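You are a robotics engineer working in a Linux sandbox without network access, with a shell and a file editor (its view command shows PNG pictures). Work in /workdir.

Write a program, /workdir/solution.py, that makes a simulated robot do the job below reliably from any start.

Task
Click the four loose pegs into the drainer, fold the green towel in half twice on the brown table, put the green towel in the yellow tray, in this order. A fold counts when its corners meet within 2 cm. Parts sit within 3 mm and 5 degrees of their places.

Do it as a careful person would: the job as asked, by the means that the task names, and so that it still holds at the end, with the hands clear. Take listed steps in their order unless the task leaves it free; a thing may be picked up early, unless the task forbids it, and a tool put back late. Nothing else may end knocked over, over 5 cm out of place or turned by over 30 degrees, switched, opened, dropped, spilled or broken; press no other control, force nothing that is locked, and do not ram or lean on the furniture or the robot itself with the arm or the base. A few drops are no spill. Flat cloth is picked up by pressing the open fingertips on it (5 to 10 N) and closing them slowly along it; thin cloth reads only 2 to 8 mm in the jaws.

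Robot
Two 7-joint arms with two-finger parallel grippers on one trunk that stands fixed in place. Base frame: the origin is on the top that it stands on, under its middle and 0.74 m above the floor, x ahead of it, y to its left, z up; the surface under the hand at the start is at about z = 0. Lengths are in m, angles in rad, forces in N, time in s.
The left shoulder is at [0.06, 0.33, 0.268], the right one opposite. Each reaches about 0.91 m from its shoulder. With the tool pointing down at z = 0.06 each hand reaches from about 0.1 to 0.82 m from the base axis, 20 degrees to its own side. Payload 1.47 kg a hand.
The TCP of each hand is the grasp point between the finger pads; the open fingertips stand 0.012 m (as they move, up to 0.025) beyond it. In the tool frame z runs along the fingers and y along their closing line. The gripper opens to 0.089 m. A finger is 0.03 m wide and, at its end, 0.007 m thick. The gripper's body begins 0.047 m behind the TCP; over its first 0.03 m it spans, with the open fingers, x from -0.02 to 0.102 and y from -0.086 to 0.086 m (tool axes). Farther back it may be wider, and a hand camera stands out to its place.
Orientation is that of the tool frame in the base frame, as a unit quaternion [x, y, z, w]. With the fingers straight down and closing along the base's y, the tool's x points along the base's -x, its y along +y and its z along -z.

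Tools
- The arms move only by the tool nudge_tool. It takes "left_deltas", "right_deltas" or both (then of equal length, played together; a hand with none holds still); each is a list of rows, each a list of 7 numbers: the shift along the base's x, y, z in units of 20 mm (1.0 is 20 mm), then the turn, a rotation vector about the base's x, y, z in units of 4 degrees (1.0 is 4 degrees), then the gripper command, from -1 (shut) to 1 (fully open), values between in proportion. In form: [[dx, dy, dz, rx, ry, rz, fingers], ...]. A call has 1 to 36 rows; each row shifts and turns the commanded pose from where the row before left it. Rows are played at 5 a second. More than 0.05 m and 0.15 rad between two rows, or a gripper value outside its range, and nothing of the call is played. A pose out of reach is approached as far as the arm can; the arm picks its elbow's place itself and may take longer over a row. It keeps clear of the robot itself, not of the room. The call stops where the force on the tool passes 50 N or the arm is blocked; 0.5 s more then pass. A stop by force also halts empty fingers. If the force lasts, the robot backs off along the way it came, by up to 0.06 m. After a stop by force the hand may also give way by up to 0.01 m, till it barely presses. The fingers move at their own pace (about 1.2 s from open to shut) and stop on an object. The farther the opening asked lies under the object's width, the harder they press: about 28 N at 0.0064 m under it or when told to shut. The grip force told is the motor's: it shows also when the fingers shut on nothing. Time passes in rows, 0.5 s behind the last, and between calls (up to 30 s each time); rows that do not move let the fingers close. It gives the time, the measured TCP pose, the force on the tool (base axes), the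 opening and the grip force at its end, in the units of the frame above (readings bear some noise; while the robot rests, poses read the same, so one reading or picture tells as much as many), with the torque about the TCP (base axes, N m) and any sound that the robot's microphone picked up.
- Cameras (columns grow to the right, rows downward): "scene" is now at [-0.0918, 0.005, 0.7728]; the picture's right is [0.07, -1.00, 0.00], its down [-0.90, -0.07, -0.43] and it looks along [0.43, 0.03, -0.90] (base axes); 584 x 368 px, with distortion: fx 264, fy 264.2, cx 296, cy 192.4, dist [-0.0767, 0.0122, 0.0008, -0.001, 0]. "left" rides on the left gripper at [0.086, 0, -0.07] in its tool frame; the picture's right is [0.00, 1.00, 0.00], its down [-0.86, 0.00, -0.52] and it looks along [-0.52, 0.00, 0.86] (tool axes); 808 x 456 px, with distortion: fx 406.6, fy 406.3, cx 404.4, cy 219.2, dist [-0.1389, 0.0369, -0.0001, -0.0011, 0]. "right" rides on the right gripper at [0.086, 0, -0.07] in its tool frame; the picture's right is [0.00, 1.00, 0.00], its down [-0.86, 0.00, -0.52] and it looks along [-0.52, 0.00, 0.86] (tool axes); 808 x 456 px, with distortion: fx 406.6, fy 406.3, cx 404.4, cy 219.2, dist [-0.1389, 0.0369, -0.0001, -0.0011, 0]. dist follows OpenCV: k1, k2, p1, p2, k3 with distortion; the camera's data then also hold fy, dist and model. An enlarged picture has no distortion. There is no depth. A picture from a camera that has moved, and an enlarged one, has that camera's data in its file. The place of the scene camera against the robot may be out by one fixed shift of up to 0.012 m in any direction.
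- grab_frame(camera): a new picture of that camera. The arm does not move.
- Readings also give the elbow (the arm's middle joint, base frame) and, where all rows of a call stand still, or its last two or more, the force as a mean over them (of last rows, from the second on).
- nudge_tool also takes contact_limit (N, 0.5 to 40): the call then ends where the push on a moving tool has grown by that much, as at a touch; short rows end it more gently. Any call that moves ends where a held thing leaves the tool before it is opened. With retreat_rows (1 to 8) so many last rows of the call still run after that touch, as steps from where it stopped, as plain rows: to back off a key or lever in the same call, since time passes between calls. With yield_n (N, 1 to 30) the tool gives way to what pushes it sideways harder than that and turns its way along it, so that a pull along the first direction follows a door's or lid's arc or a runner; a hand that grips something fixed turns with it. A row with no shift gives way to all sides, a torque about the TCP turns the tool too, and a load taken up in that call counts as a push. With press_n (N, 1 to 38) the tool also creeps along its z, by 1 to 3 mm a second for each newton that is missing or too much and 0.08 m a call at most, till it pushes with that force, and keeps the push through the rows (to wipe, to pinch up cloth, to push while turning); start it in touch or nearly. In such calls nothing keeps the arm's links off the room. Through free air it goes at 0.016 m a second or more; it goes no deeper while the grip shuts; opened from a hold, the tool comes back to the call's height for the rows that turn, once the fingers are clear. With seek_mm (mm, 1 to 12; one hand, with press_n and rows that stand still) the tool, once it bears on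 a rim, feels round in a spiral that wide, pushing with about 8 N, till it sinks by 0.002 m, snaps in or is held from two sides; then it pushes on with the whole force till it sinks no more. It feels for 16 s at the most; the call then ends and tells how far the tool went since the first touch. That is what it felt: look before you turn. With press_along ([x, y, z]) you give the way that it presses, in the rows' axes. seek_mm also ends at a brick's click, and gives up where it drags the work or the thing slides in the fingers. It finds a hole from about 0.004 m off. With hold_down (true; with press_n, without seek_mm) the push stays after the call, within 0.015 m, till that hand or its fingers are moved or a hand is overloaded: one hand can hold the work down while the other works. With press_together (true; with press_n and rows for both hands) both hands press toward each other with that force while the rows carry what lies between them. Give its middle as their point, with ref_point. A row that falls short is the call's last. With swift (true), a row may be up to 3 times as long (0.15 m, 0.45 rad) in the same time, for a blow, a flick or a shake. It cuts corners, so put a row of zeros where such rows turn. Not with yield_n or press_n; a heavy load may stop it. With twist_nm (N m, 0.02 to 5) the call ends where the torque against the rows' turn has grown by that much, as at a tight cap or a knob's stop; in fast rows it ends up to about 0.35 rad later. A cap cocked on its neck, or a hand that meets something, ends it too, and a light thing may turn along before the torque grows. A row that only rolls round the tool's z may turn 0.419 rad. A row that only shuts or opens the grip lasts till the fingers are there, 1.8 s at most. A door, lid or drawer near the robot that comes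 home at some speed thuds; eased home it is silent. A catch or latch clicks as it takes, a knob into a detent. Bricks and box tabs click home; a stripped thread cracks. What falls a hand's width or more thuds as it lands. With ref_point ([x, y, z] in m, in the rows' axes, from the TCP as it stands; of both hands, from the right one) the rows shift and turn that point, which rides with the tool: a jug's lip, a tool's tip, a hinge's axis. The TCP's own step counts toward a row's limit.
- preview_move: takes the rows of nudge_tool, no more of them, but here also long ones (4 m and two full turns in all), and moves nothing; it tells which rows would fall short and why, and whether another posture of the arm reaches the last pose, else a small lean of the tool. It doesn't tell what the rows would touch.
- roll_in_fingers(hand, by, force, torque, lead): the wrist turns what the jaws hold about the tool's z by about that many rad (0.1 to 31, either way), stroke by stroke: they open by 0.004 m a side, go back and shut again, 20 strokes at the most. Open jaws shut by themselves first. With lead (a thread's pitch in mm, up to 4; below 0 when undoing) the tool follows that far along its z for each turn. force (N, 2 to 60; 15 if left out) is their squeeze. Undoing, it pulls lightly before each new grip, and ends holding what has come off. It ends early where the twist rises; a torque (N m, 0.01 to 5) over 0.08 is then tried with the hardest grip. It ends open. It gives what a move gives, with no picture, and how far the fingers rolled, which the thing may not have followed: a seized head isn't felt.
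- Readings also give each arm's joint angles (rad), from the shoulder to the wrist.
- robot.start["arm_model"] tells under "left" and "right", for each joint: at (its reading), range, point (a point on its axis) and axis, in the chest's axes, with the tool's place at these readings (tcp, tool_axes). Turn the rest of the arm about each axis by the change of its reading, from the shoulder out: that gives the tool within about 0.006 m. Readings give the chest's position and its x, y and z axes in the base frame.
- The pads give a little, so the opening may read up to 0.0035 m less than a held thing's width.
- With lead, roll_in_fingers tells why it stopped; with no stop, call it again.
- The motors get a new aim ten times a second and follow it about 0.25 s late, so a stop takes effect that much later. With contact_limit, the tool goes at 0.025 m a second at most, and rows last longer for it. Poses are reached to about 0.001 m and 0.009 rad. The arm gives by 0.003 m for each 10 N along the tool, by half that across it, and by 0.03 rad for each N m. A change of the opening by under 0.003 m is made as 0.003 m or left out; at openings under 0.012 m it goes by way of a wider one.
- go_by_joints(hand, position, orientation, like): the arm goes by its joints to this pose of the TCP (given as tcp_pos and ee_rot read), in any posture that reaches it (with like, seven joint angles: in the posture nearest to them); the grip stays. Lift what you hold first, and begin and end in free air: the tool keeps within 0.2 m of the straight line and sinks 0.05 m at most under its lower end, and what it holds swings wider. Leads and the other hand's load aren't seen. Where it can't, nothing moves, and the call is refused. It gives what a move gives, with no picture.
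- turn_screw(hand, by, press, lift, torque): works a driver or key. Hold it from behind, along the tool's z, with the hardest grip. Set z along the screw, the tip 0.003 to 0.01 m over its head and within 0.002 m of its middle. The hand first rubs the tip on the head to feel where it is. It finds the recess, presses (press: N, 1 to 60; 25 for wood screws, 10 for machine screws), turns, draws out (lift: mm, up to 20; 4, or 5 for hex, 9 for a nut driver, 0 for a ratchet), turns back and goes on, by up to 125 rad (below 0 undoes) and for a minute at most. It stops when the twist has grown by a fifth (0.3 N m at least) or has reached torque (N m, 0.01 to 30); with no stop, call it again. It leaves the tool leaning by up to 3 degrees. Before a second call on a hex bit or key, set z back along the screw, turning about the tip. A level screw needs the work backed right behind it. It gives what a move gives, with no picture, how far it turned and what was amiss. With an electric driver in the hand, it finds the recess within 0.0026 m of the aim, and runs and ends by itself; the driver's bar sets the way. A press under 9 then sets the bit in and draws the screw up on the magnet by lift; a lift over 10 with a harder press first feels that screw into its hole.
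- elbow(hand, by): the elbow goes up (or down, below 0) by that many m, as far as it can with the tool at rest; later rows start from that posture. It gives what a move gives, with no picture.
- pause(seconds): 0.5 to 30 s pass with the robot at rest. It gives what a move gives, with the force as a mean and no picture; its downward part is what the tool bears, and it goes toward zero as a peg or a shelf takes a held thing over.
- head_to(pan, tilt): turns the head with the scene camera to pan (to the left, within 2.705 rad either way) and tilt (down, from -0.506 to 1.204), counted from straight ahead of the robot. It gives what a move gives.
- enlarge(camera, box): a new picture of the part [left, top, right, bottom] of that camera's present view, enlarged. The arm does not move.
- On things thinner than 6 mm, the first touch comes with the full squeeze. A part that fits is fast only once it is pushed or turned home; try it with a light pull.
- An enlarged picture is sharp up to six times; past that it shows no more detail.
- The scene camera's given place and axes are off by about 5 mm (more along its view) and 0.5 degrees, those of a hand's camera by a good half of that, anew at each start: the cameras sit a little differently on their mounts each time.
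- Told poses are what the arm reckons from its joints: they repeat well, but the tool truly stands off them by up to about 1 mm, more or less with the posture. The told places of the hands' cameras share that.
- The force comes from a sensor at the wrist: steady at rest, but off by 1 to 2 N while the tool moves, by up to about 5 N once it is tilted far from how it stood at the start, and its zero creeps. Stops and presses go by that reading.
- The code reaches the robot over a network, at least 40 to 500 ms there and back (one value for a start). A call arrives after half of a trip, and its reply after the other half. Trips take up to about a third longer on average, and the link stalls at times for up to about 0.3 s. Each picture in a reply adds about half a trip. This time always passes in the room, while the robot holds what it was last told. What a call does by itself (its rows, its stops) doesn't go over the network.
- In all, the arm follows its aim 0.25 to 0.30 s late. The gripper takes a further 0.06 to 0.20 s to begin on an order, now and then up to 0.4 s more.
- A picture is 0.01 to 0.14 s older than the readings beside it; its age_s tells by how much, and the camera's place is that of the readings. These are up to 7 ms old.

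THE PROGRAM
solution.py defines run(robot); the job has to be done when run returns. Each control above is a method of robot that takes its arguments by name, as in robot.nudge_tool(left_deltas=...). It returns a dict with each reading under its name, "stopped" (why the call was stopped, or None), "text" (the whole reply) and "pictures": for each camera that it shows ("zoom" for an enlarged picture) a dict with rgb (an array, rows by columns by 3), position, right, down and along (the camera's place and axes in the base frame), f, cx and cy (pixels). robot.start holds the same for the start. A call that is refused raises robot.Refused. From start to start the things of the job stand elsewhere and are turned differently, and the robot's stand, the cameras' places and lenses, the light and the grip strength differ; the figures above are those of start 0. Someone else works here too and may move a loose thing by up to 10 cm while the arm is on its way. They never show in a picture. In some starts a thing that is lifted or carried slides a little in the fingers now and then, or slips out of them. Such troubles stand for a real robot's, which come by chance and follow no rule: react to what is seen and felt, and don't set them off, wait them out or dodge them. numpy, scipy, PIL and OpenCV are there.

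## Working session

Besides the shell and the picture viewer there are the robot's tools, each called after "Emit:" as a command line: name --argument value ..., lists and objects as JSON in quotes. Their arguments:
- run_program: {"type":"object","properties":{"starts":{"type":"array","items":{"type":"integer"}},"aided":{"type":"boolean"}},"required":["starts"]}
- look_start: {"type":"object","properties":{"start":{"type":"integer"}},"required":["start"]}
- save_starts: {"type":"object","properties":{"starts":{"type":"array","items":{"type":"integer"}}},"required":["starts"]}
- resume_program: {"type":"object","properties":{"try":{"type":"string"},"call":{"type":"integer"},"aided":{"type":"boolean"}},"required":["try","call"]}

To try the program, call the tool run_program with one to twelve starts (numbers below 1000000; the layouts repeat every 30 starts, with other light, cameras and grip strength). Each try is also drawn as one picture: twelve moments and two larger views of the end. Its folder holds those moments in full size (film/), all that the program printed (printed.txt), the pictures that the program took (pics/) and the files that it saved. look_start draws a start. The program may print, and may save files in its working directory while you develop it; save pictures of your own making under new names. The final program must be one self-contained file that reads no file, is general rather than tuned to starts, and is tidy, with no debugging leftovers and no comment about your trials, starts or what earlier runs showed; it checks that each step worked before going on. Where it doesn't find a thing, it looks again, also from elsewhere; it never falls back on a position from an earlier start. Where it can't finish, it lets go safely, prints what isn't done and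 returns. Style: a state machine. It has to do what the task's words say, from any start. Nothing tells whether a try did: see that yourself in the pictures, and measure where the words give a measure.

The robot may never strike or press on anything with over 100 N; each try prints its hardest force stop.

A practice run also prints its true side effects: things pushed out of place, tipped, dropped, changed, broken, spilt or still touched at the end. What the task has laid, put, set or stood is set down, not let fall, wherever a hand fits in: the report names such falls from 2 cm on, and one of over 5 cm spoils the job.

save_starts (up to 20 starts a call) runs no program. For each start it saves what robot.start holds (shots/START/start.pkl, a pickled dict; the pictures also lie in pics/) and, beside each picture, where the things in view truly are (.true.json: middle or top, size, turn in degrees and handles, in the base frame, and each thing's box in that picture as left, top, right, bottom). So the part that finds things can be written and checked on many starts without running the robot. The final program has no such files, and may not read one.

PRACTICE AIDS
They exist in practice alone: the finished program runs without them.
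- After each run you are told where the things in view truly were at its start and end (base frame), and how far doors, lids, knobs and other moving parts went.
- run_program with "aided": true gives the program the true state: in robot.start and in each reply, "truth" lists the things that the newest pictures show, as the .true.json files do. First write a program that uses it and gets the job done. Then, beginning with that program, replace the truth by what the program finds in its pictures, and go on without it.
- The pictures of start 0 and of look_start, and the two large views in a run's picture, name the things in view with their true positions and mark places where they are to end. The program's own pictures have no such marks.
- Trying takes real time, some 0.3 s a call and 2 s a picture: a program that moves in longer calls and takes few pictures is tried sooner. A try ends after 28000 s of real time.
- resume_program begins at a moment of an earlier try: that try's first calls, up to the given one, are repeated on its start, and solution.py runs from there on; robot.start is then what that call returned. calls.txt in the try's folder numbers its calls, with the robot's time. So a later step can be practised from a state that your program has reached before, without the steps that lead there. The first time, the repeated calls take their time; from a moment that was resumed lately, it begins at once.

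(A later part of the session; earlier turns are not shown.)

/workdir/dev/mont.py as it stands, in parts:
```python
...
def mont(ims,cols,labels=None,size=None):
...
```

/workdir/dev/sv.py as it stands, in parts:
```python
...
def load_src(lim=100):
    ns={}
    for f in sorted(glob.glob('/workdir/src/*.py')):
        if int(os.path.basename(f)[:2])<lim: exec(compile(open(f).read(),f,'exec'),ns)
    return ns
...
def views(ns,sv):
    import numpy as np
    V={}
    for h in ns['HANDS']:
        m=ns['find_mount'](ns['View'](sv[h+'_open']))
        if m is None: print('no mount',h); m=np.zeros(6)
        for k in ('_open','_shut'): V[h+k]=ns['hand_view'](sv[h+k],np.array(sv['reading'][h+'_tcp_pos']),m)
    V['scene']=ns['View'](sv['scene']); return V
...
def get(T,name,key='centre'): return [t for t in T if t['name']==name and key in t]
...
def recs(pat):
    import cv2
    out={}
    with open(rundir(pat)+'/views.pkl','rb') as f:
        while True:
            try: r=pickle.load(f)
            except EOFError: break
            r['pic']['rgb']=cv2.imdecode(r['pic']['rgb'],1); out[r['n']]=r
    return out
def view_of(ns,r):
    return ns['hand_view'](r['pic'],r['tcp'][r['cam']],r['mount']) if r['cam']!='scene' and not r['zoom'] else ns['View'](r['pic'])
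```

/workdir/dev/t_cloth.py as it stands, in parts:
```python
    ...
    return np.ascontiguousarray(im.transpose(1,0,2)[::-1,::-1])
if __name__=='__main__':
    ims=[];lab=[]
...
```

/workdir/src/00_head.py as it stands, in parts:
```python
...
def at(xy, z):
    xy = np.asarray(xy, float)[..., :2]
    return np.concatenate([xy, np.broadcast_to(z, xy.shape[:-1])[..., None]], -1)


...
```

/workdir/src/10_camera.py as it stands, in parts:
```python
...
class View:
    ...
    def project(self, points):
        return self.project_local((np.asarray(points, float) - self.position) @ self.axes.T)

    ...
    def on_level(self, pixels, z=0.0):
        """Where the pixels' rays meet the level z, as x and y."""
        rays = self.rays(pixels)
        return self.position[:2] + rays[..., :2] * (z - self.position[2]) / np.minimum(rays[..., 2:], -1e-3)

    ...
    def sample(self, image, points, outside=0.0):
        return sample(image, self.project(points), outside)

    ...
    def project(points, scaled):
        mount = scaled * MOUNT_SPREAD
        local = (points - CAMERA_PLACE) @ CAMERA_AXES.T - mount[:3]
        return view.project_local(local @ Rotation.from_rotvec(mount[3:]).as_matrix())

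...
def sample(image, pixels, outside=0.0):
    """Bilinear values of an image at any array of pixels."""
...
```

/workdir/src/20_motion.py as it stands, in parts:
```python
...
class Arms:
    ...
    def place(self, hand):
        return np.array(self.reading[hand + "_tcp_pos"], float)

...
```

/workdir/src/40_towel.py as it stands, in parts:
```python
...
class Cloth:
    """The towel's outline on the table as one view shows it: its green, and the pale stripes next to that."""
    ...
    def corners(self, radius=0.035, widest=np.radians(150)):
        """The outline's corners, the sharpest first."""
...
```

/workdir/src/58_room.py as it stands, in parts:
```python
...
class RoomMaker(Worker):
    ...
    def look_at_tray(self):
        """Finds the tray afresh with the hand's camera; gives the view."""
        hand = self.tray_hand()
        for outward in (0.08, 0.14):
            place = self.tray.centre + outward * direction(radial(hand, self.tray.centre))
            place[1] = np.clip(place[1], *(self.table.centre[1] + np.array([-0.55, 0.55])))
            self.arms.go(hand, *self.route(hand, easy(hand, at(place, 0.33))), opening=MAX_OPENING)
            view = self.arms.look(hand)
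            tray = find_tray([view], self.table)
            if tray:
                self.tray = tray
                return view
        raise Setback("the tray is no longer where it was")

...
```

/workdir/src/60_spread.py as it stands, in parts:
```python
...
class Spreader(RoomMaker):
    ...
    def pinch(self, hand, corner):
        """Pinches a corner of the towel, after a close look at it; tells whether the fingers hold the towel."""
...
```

View /workdir/view/a.png

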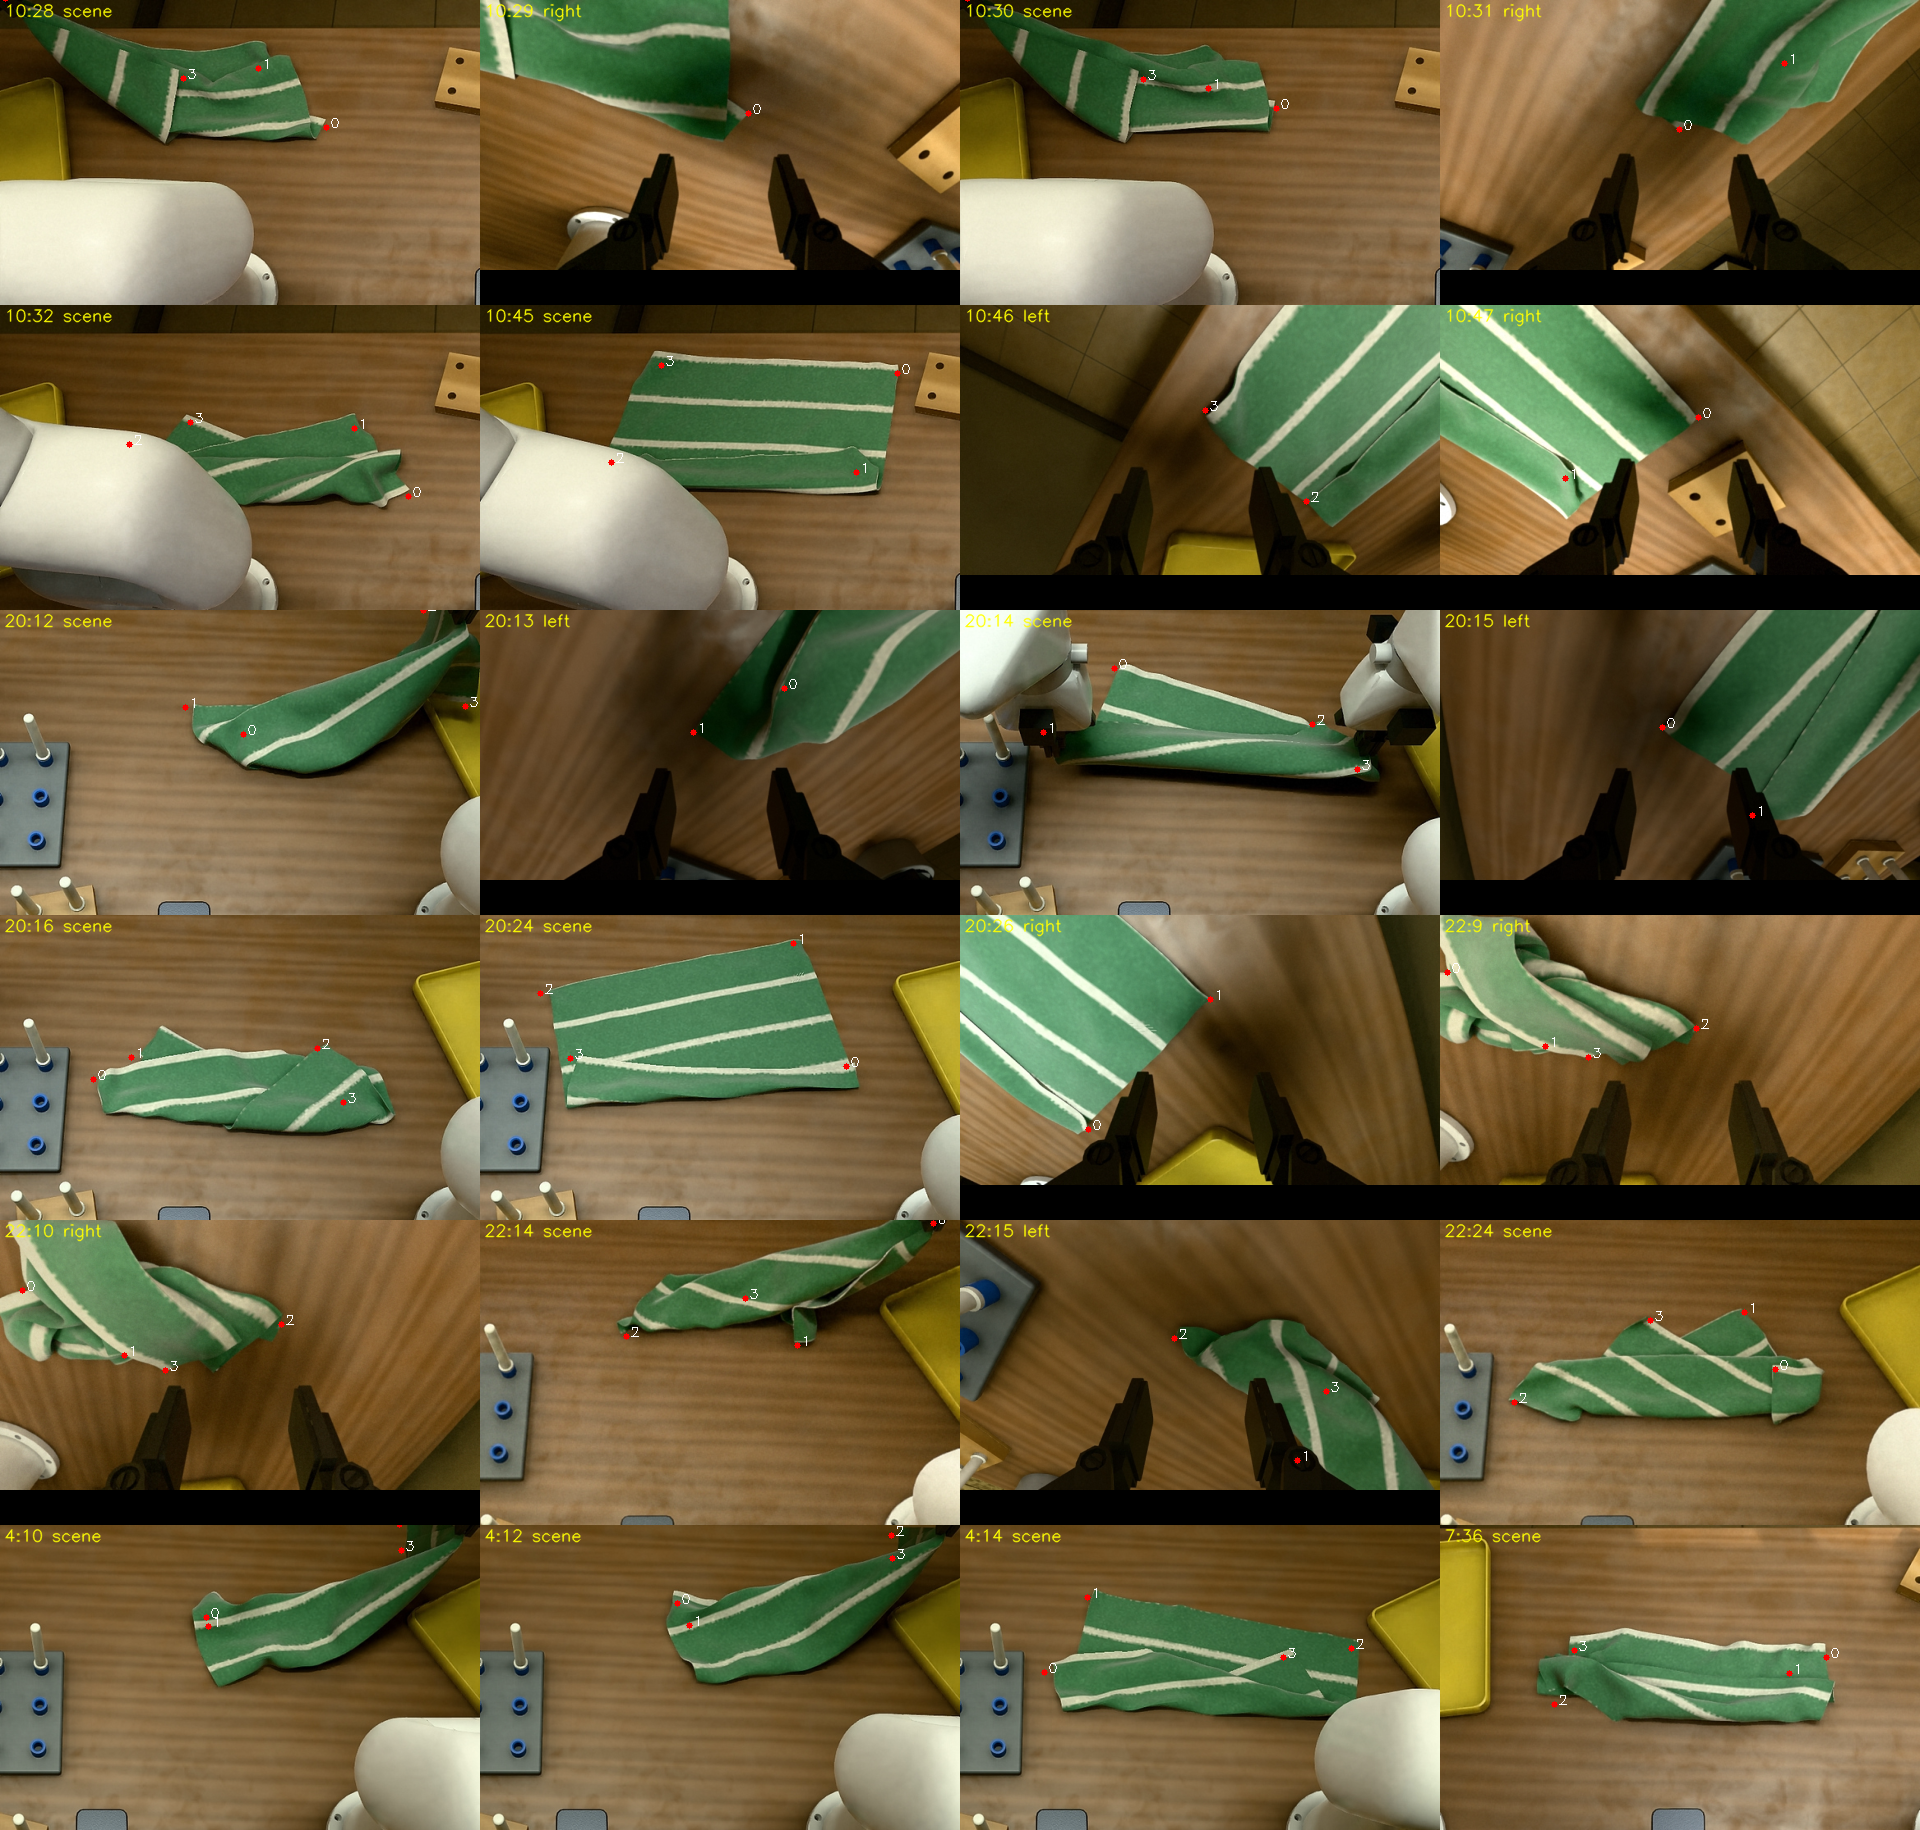

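```bash
cd /workdir/dev; cat > zc.py <<'E'
# zc.py cols run:n:corner ... -> zoom on true corners
from sv import *; from mont import *
ns=load_src(); ims=[];lab=[]; cache={}
for a in sys.argv[2:]:
    run,n,k=a.split(':'); R=cache.setdefault(run,None) or recs(run); cache[run]=R; r=R[int(n)]
    own=np.array([t for t in r['truth'] if 'own_corners' in t][0]['own_corners']); V=view_of(ns,r); p=V.project(own[int(k)]); h=.055*V.focal[0]/np.linalg.norm(own[int(k)]-V.position)
    s=190/h; M=np.array([[s,0,190-s*p[0]],[0,s,190-s*p[1]]]); im=cv2.warpAffine(r['pic']['rgb'][:,:,::-1].copy(),M,(380,380),flags=cv2.INTER_CUBIC)
    im=np.clip(255*(im/255.)**.7,0,255).astype(np.uint8)
    for q in V.project(own): cv2.circle(im,tuple(int(v) for v in np.clip(M@[*q,1],-999,999)),2,(0,0,255),-1)
    ims.append(im); lab.append(f"{a.split('start')[-1]} z{own[int(k),2]:.3f}")
cv2.imwrite('/workdir/view/a.png',mont(ims,int(sys.argv[1]),lab))
E
python zc.py 5 026_start10:46:3 026_start10:28:3 026_start10:27:2 026_start13:13:1 026_start13:17:1 026_start13:16:3 026_start13:22:3 026_start13:18:2 026_start13:15:0 026_start13:23:0 026_start4:17:1 026_start4:24:1 026_start4:30:1 026_start4:23:2 026_start4:31:2
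```

```text
(no output)
```

View /workdir/view/a.png

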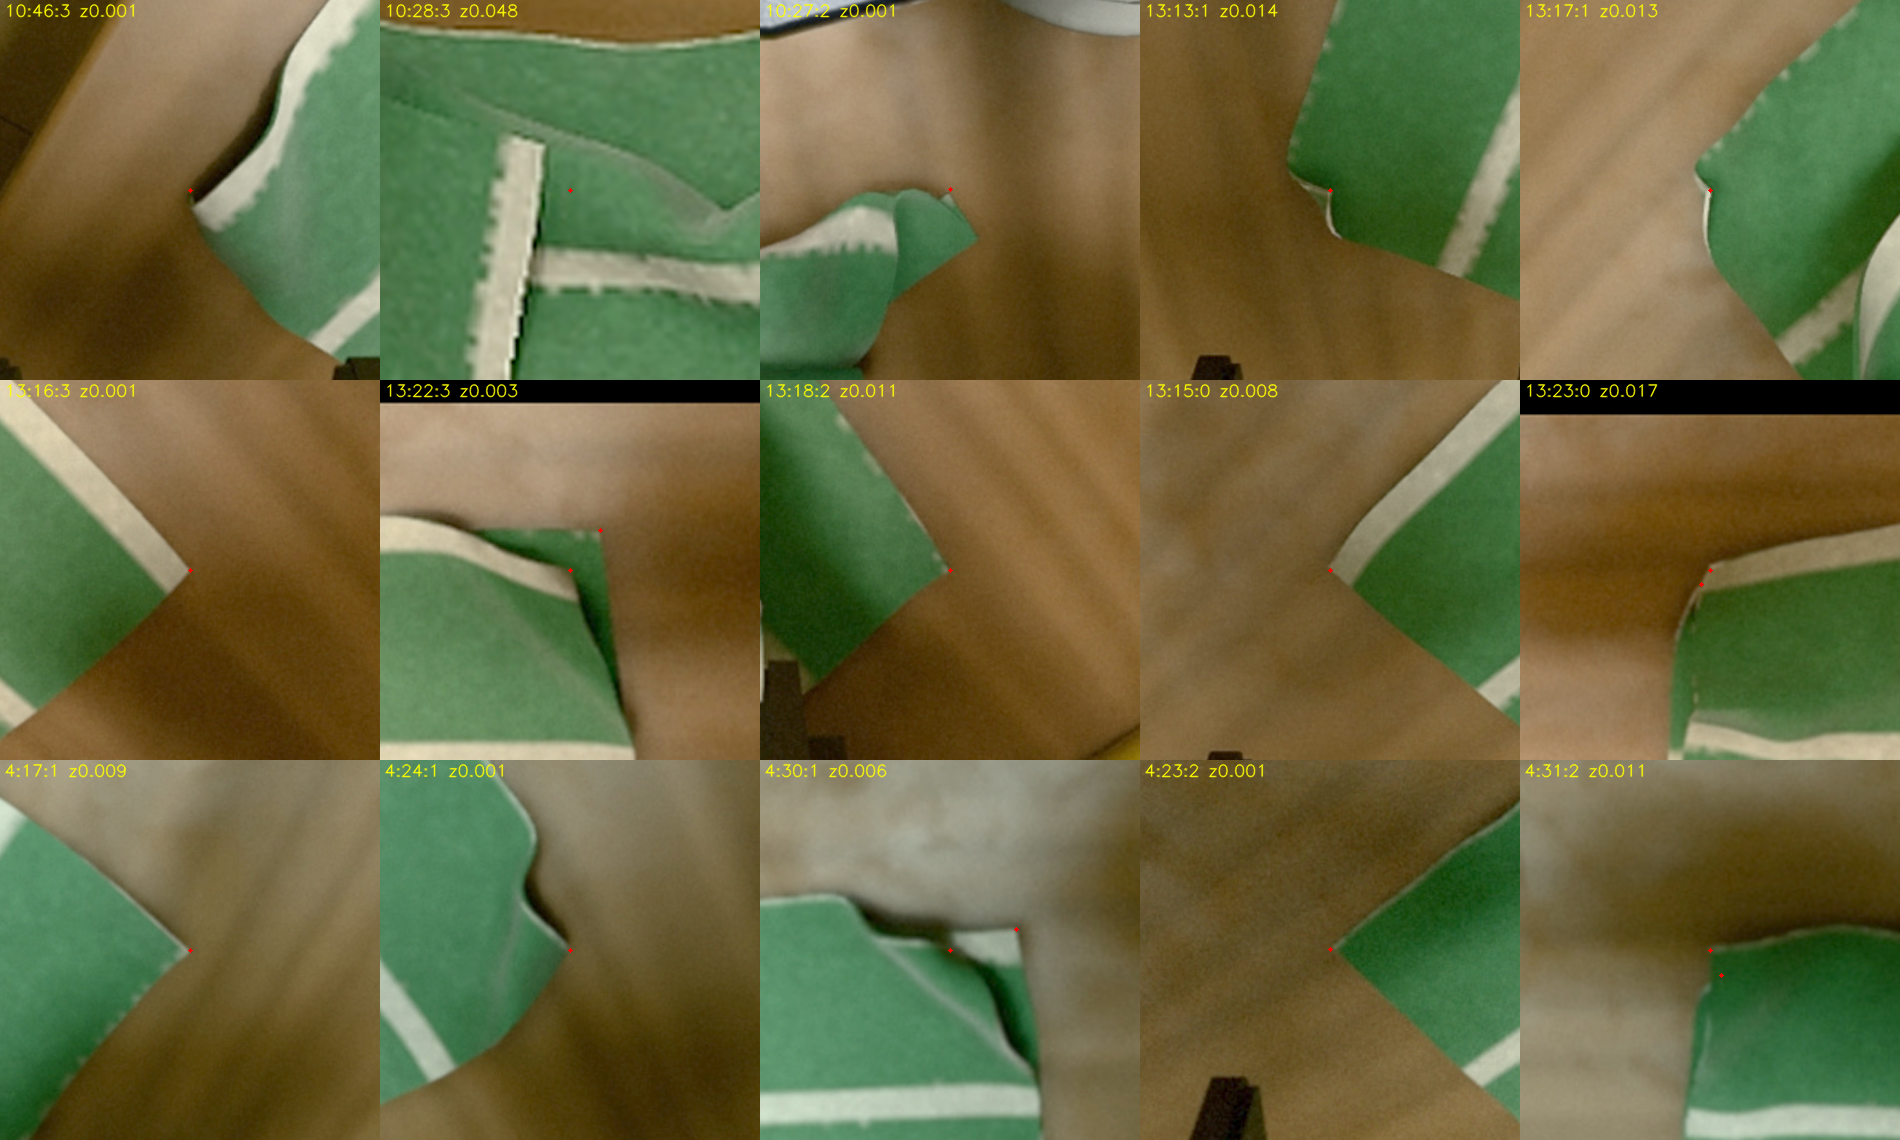

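```bash
cd /workdir
cd dev; cat > t_corner.py <<'E'
from sv import *; from mont import *
import pickle
ns=load_src(); globals().update({k:ns[k] for k in('Cloth','sample','direction','across','unit','at')})
def dataset(runs):
    D=[]
    for d in sorted(sum((glob.glob(f'/workdir/runs/{r}_start*') for r in runs),[])):
        run=os.path.basename(d)
        if not os.path.exists(d+'/views.pkl'): continue
        for n,r in recs(run).items():
            T=[t for t in r.get('truth') or [] if 'own_corners' in t]
            if not T or (r['cam']=='scene' and not r['zoom']): continue
            if r['cam']!='scene' and not(0.1<r['tcp'][r['cam']][2]<.135 and r['w'][r['cam']]>.03): continue
            own=np.array(T[0]['own_corners']); V=view_of(ns,r)
            if r['zoom'] and V.focal[0]<600: continue
            c=r['tcp'][r['cam']][:2] if r['cam']!='scene' else own[:,:2].mean(0); h=.1 if r['cam']!='scene' else .28
            C=Cloth(V,c-h,c+h,.001)
            for k in C.corners(.03):
                if r['cam']!='scene' and np.linalg.norm(k.tip-c)>.05: continue
                if any(np.linalg.norm(k.tip-r['tcp'][hh][:2])<.09 and r['w'][hh]<.02 for hh in('left','right')): continue
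                e=np.linalg.norm(V.on_level(V.project(own),.002)-k.tip,axis=1); i=e.argmin()
                g=ns['Box'](k.tip,k.inward,None).place(np.stack(np.meshgrid(np.arange(-.02,.08,.0008),np.arange(-.05,.05,.0008)),-1))
                D.append(dict(id=f'{run[1:3]}_{run[9:]}:{n}',zoom=r['zoom'],err=e[i],z=own[i,2],flaw=k.flaw,im=V.sample(V.rgb,at(g,.002)),feat=getattr(C,'debug',{}).get(tuple(k.tip))))
    return D
if __name__=='__main__':
    D=dataset(sys.argv[1].split(',')); pickle.dump(D,open('/tmp/corners.pkl','wb')); print(len(D))
    D=sorted(D,key=lambda d:d['flaw']); a,b=map(int,sys.argv[2].split('-')); ims=[]
    for d in D[a:b]:
        im=np.ascontiguousarray(d['im'][:,:,::-1]); ok=d['err']<(.016 if d['zoom'] else .007)
        cv2.rectangle(im,(0,0),(124,124),(0,255,0) if ok else (0,0,255),2); cv2.putText(im,f"{d['flaw']:.2f}{'z' if d['zoom'] else ''}",(3,14),0,.45,(255,255,255),1); ims.append(im)
    ims+=[ims[0]*0]*(-len(ims)%15); cv2.imwrite('/workdir/view/a.png',np.vstack([np.hstack(ims[i:i+15]) for i in range(0,len(ims),15)]))
E
time python t_corner.py 023,024,025,026 0-165
```

```text
457/workdir/src/10_camera.py:28: RuntimeWarning: overflow encountered in multiply
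  r2 = np.minimum(x * x + y * y, 3.0)
/workdir/src/10_camera.py:30: RuntimeWarning: overflow encountered in multiply
  return np.stack([x * gain + 2 * p1 * x * y + p2 * (r2 + 2 * x * x),
/workdir/src/10_camera.py:30: RuntimeWarning: invalid value encountered in add
  return np.stack([x * gain + 2 * p1 * x * y + p2 * (r2 + 2 * x * x),
/workdir/src/10_camera.py:31: RuntimeWarning: overflow encountered in multiply
  y * gain + p1 * (r2 + 2 * y * y) + 2 * p2 * x * y], -1)
/workdir/src/10_camera.py:31: RuntimeWarning: invalid value encountered in add
  y * gain + p1 * (r2 + 2 * y * y) + 2 * p2 * x * y], -1)

real	0m11.912s
user	0m11.525s
sys	0m0.721s
```

View /workdir/view/a.png

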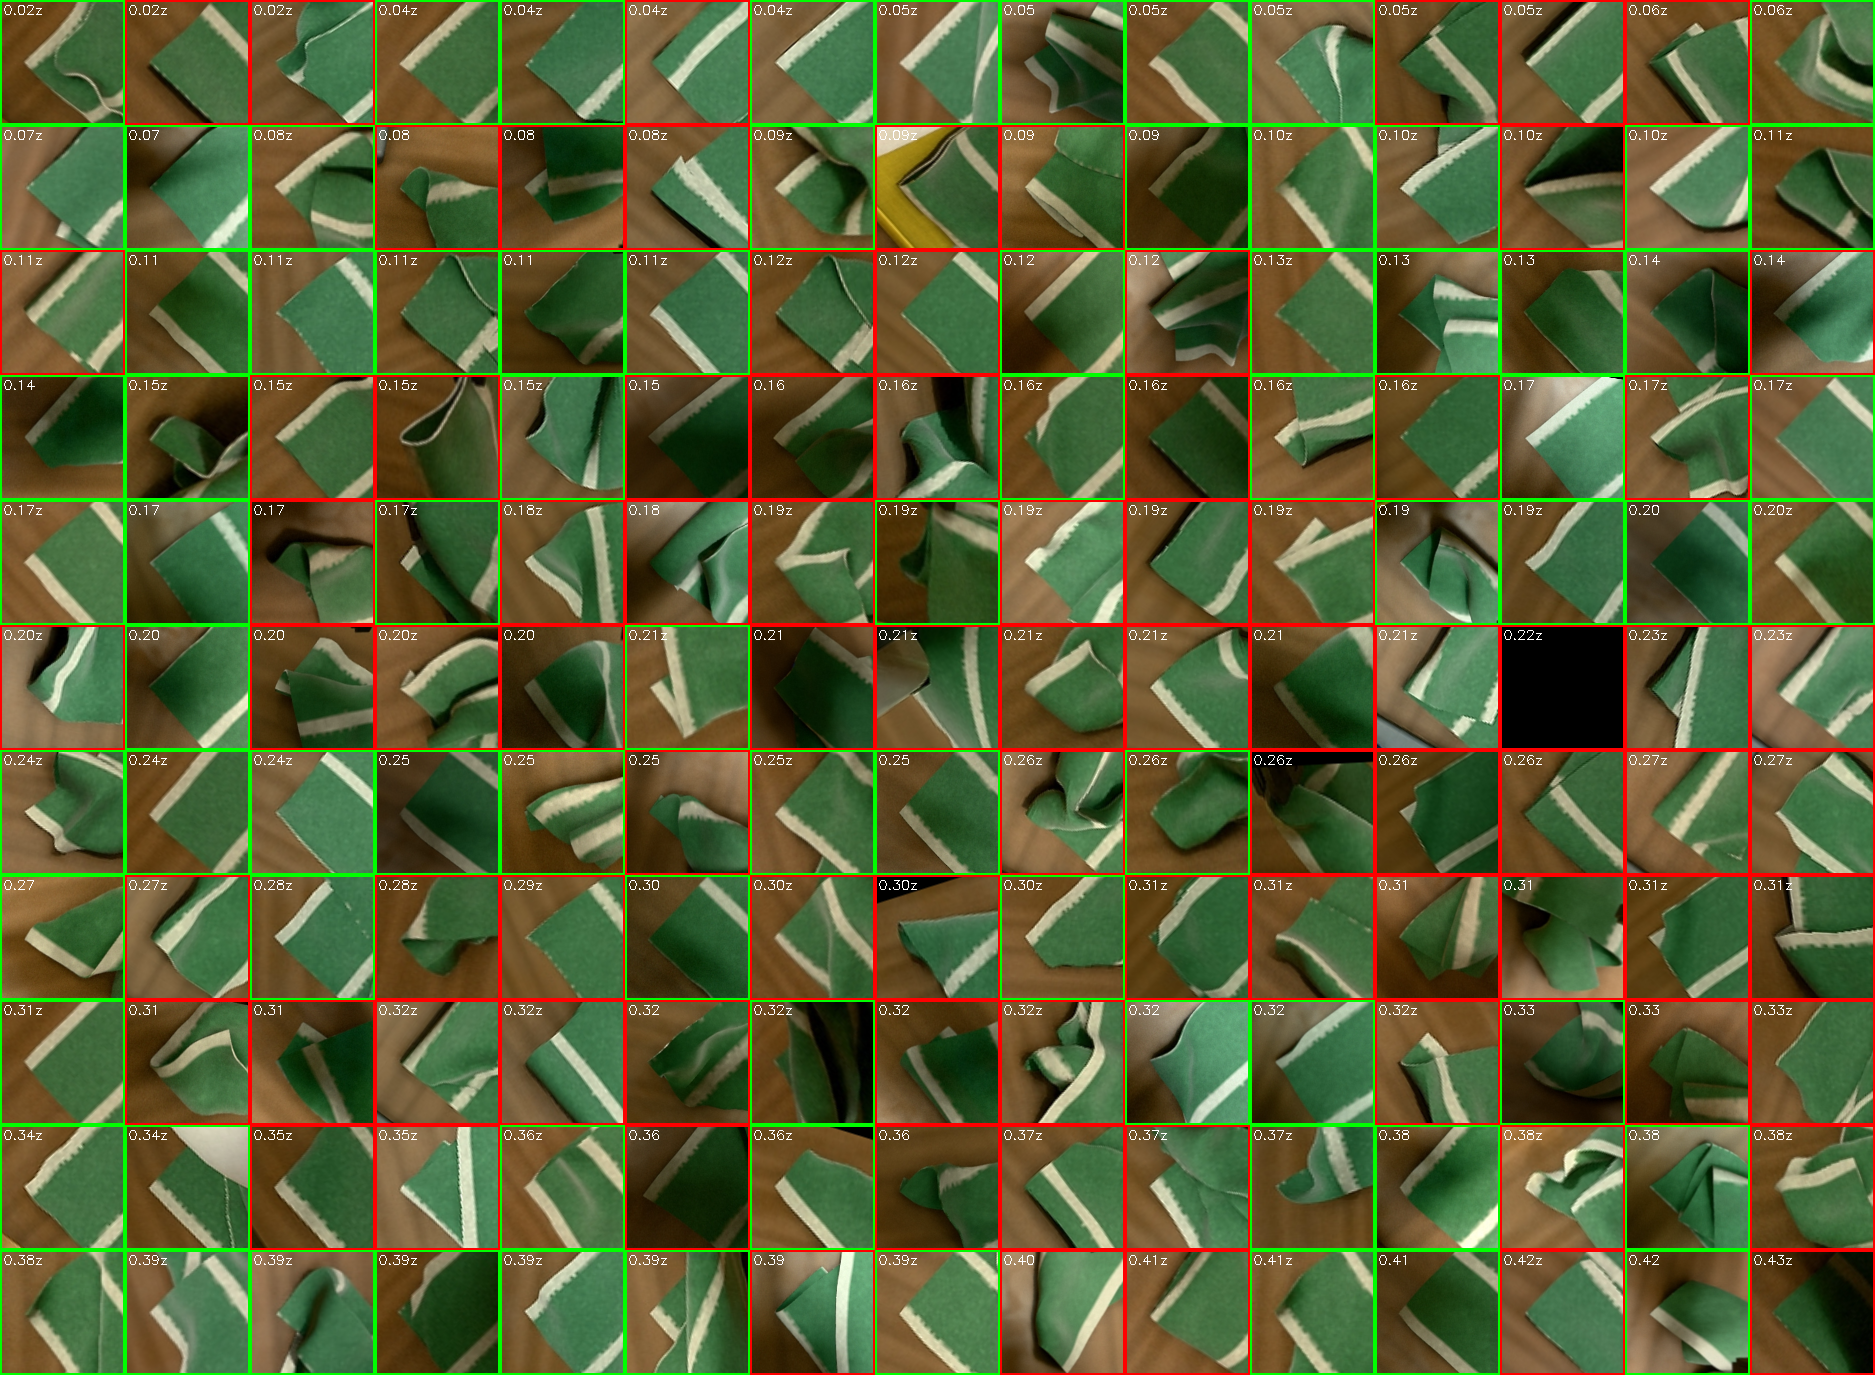

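```bash
cd /workdir; ls; ls src dev; wc -l src/*
```

```text
dev
pics
runs
shots
solution.py
src
start0
view
dev:
__pycache__
build.py
chk1.py
crop.py
fit_fingers.py
layouts.py
lg.sh
lib0.py
mock.py
mock2.py
mont.py
rec.py
show.py
sv.py
t1.py
t_cloth.py
t_corner.py
t_lay.py
t_pegs.py
t_plan.py
t_survey.py
vw.py
x_cloth.py
x_pinch.py
zc.py

src:
00_head.py
10_camera.py
20_motion.py
30_things.py
40_towel.py
50_job.py
55_pegs.py
58_room.py
60_spread.py
65_fold.py
90_run.py
   58 src/00_head.py
  164 src/10_camera.py
  200 src/20_motion.py
  203 src/30_things.py
   70 src/40_towel.py
   57 src/50_job.py
  139 src/55_pegs.py
  130 src/58_room.py
  224 src/60_spread.py
  126 src/65_fold.py
   31 src/90_run.py
 1402 total
```

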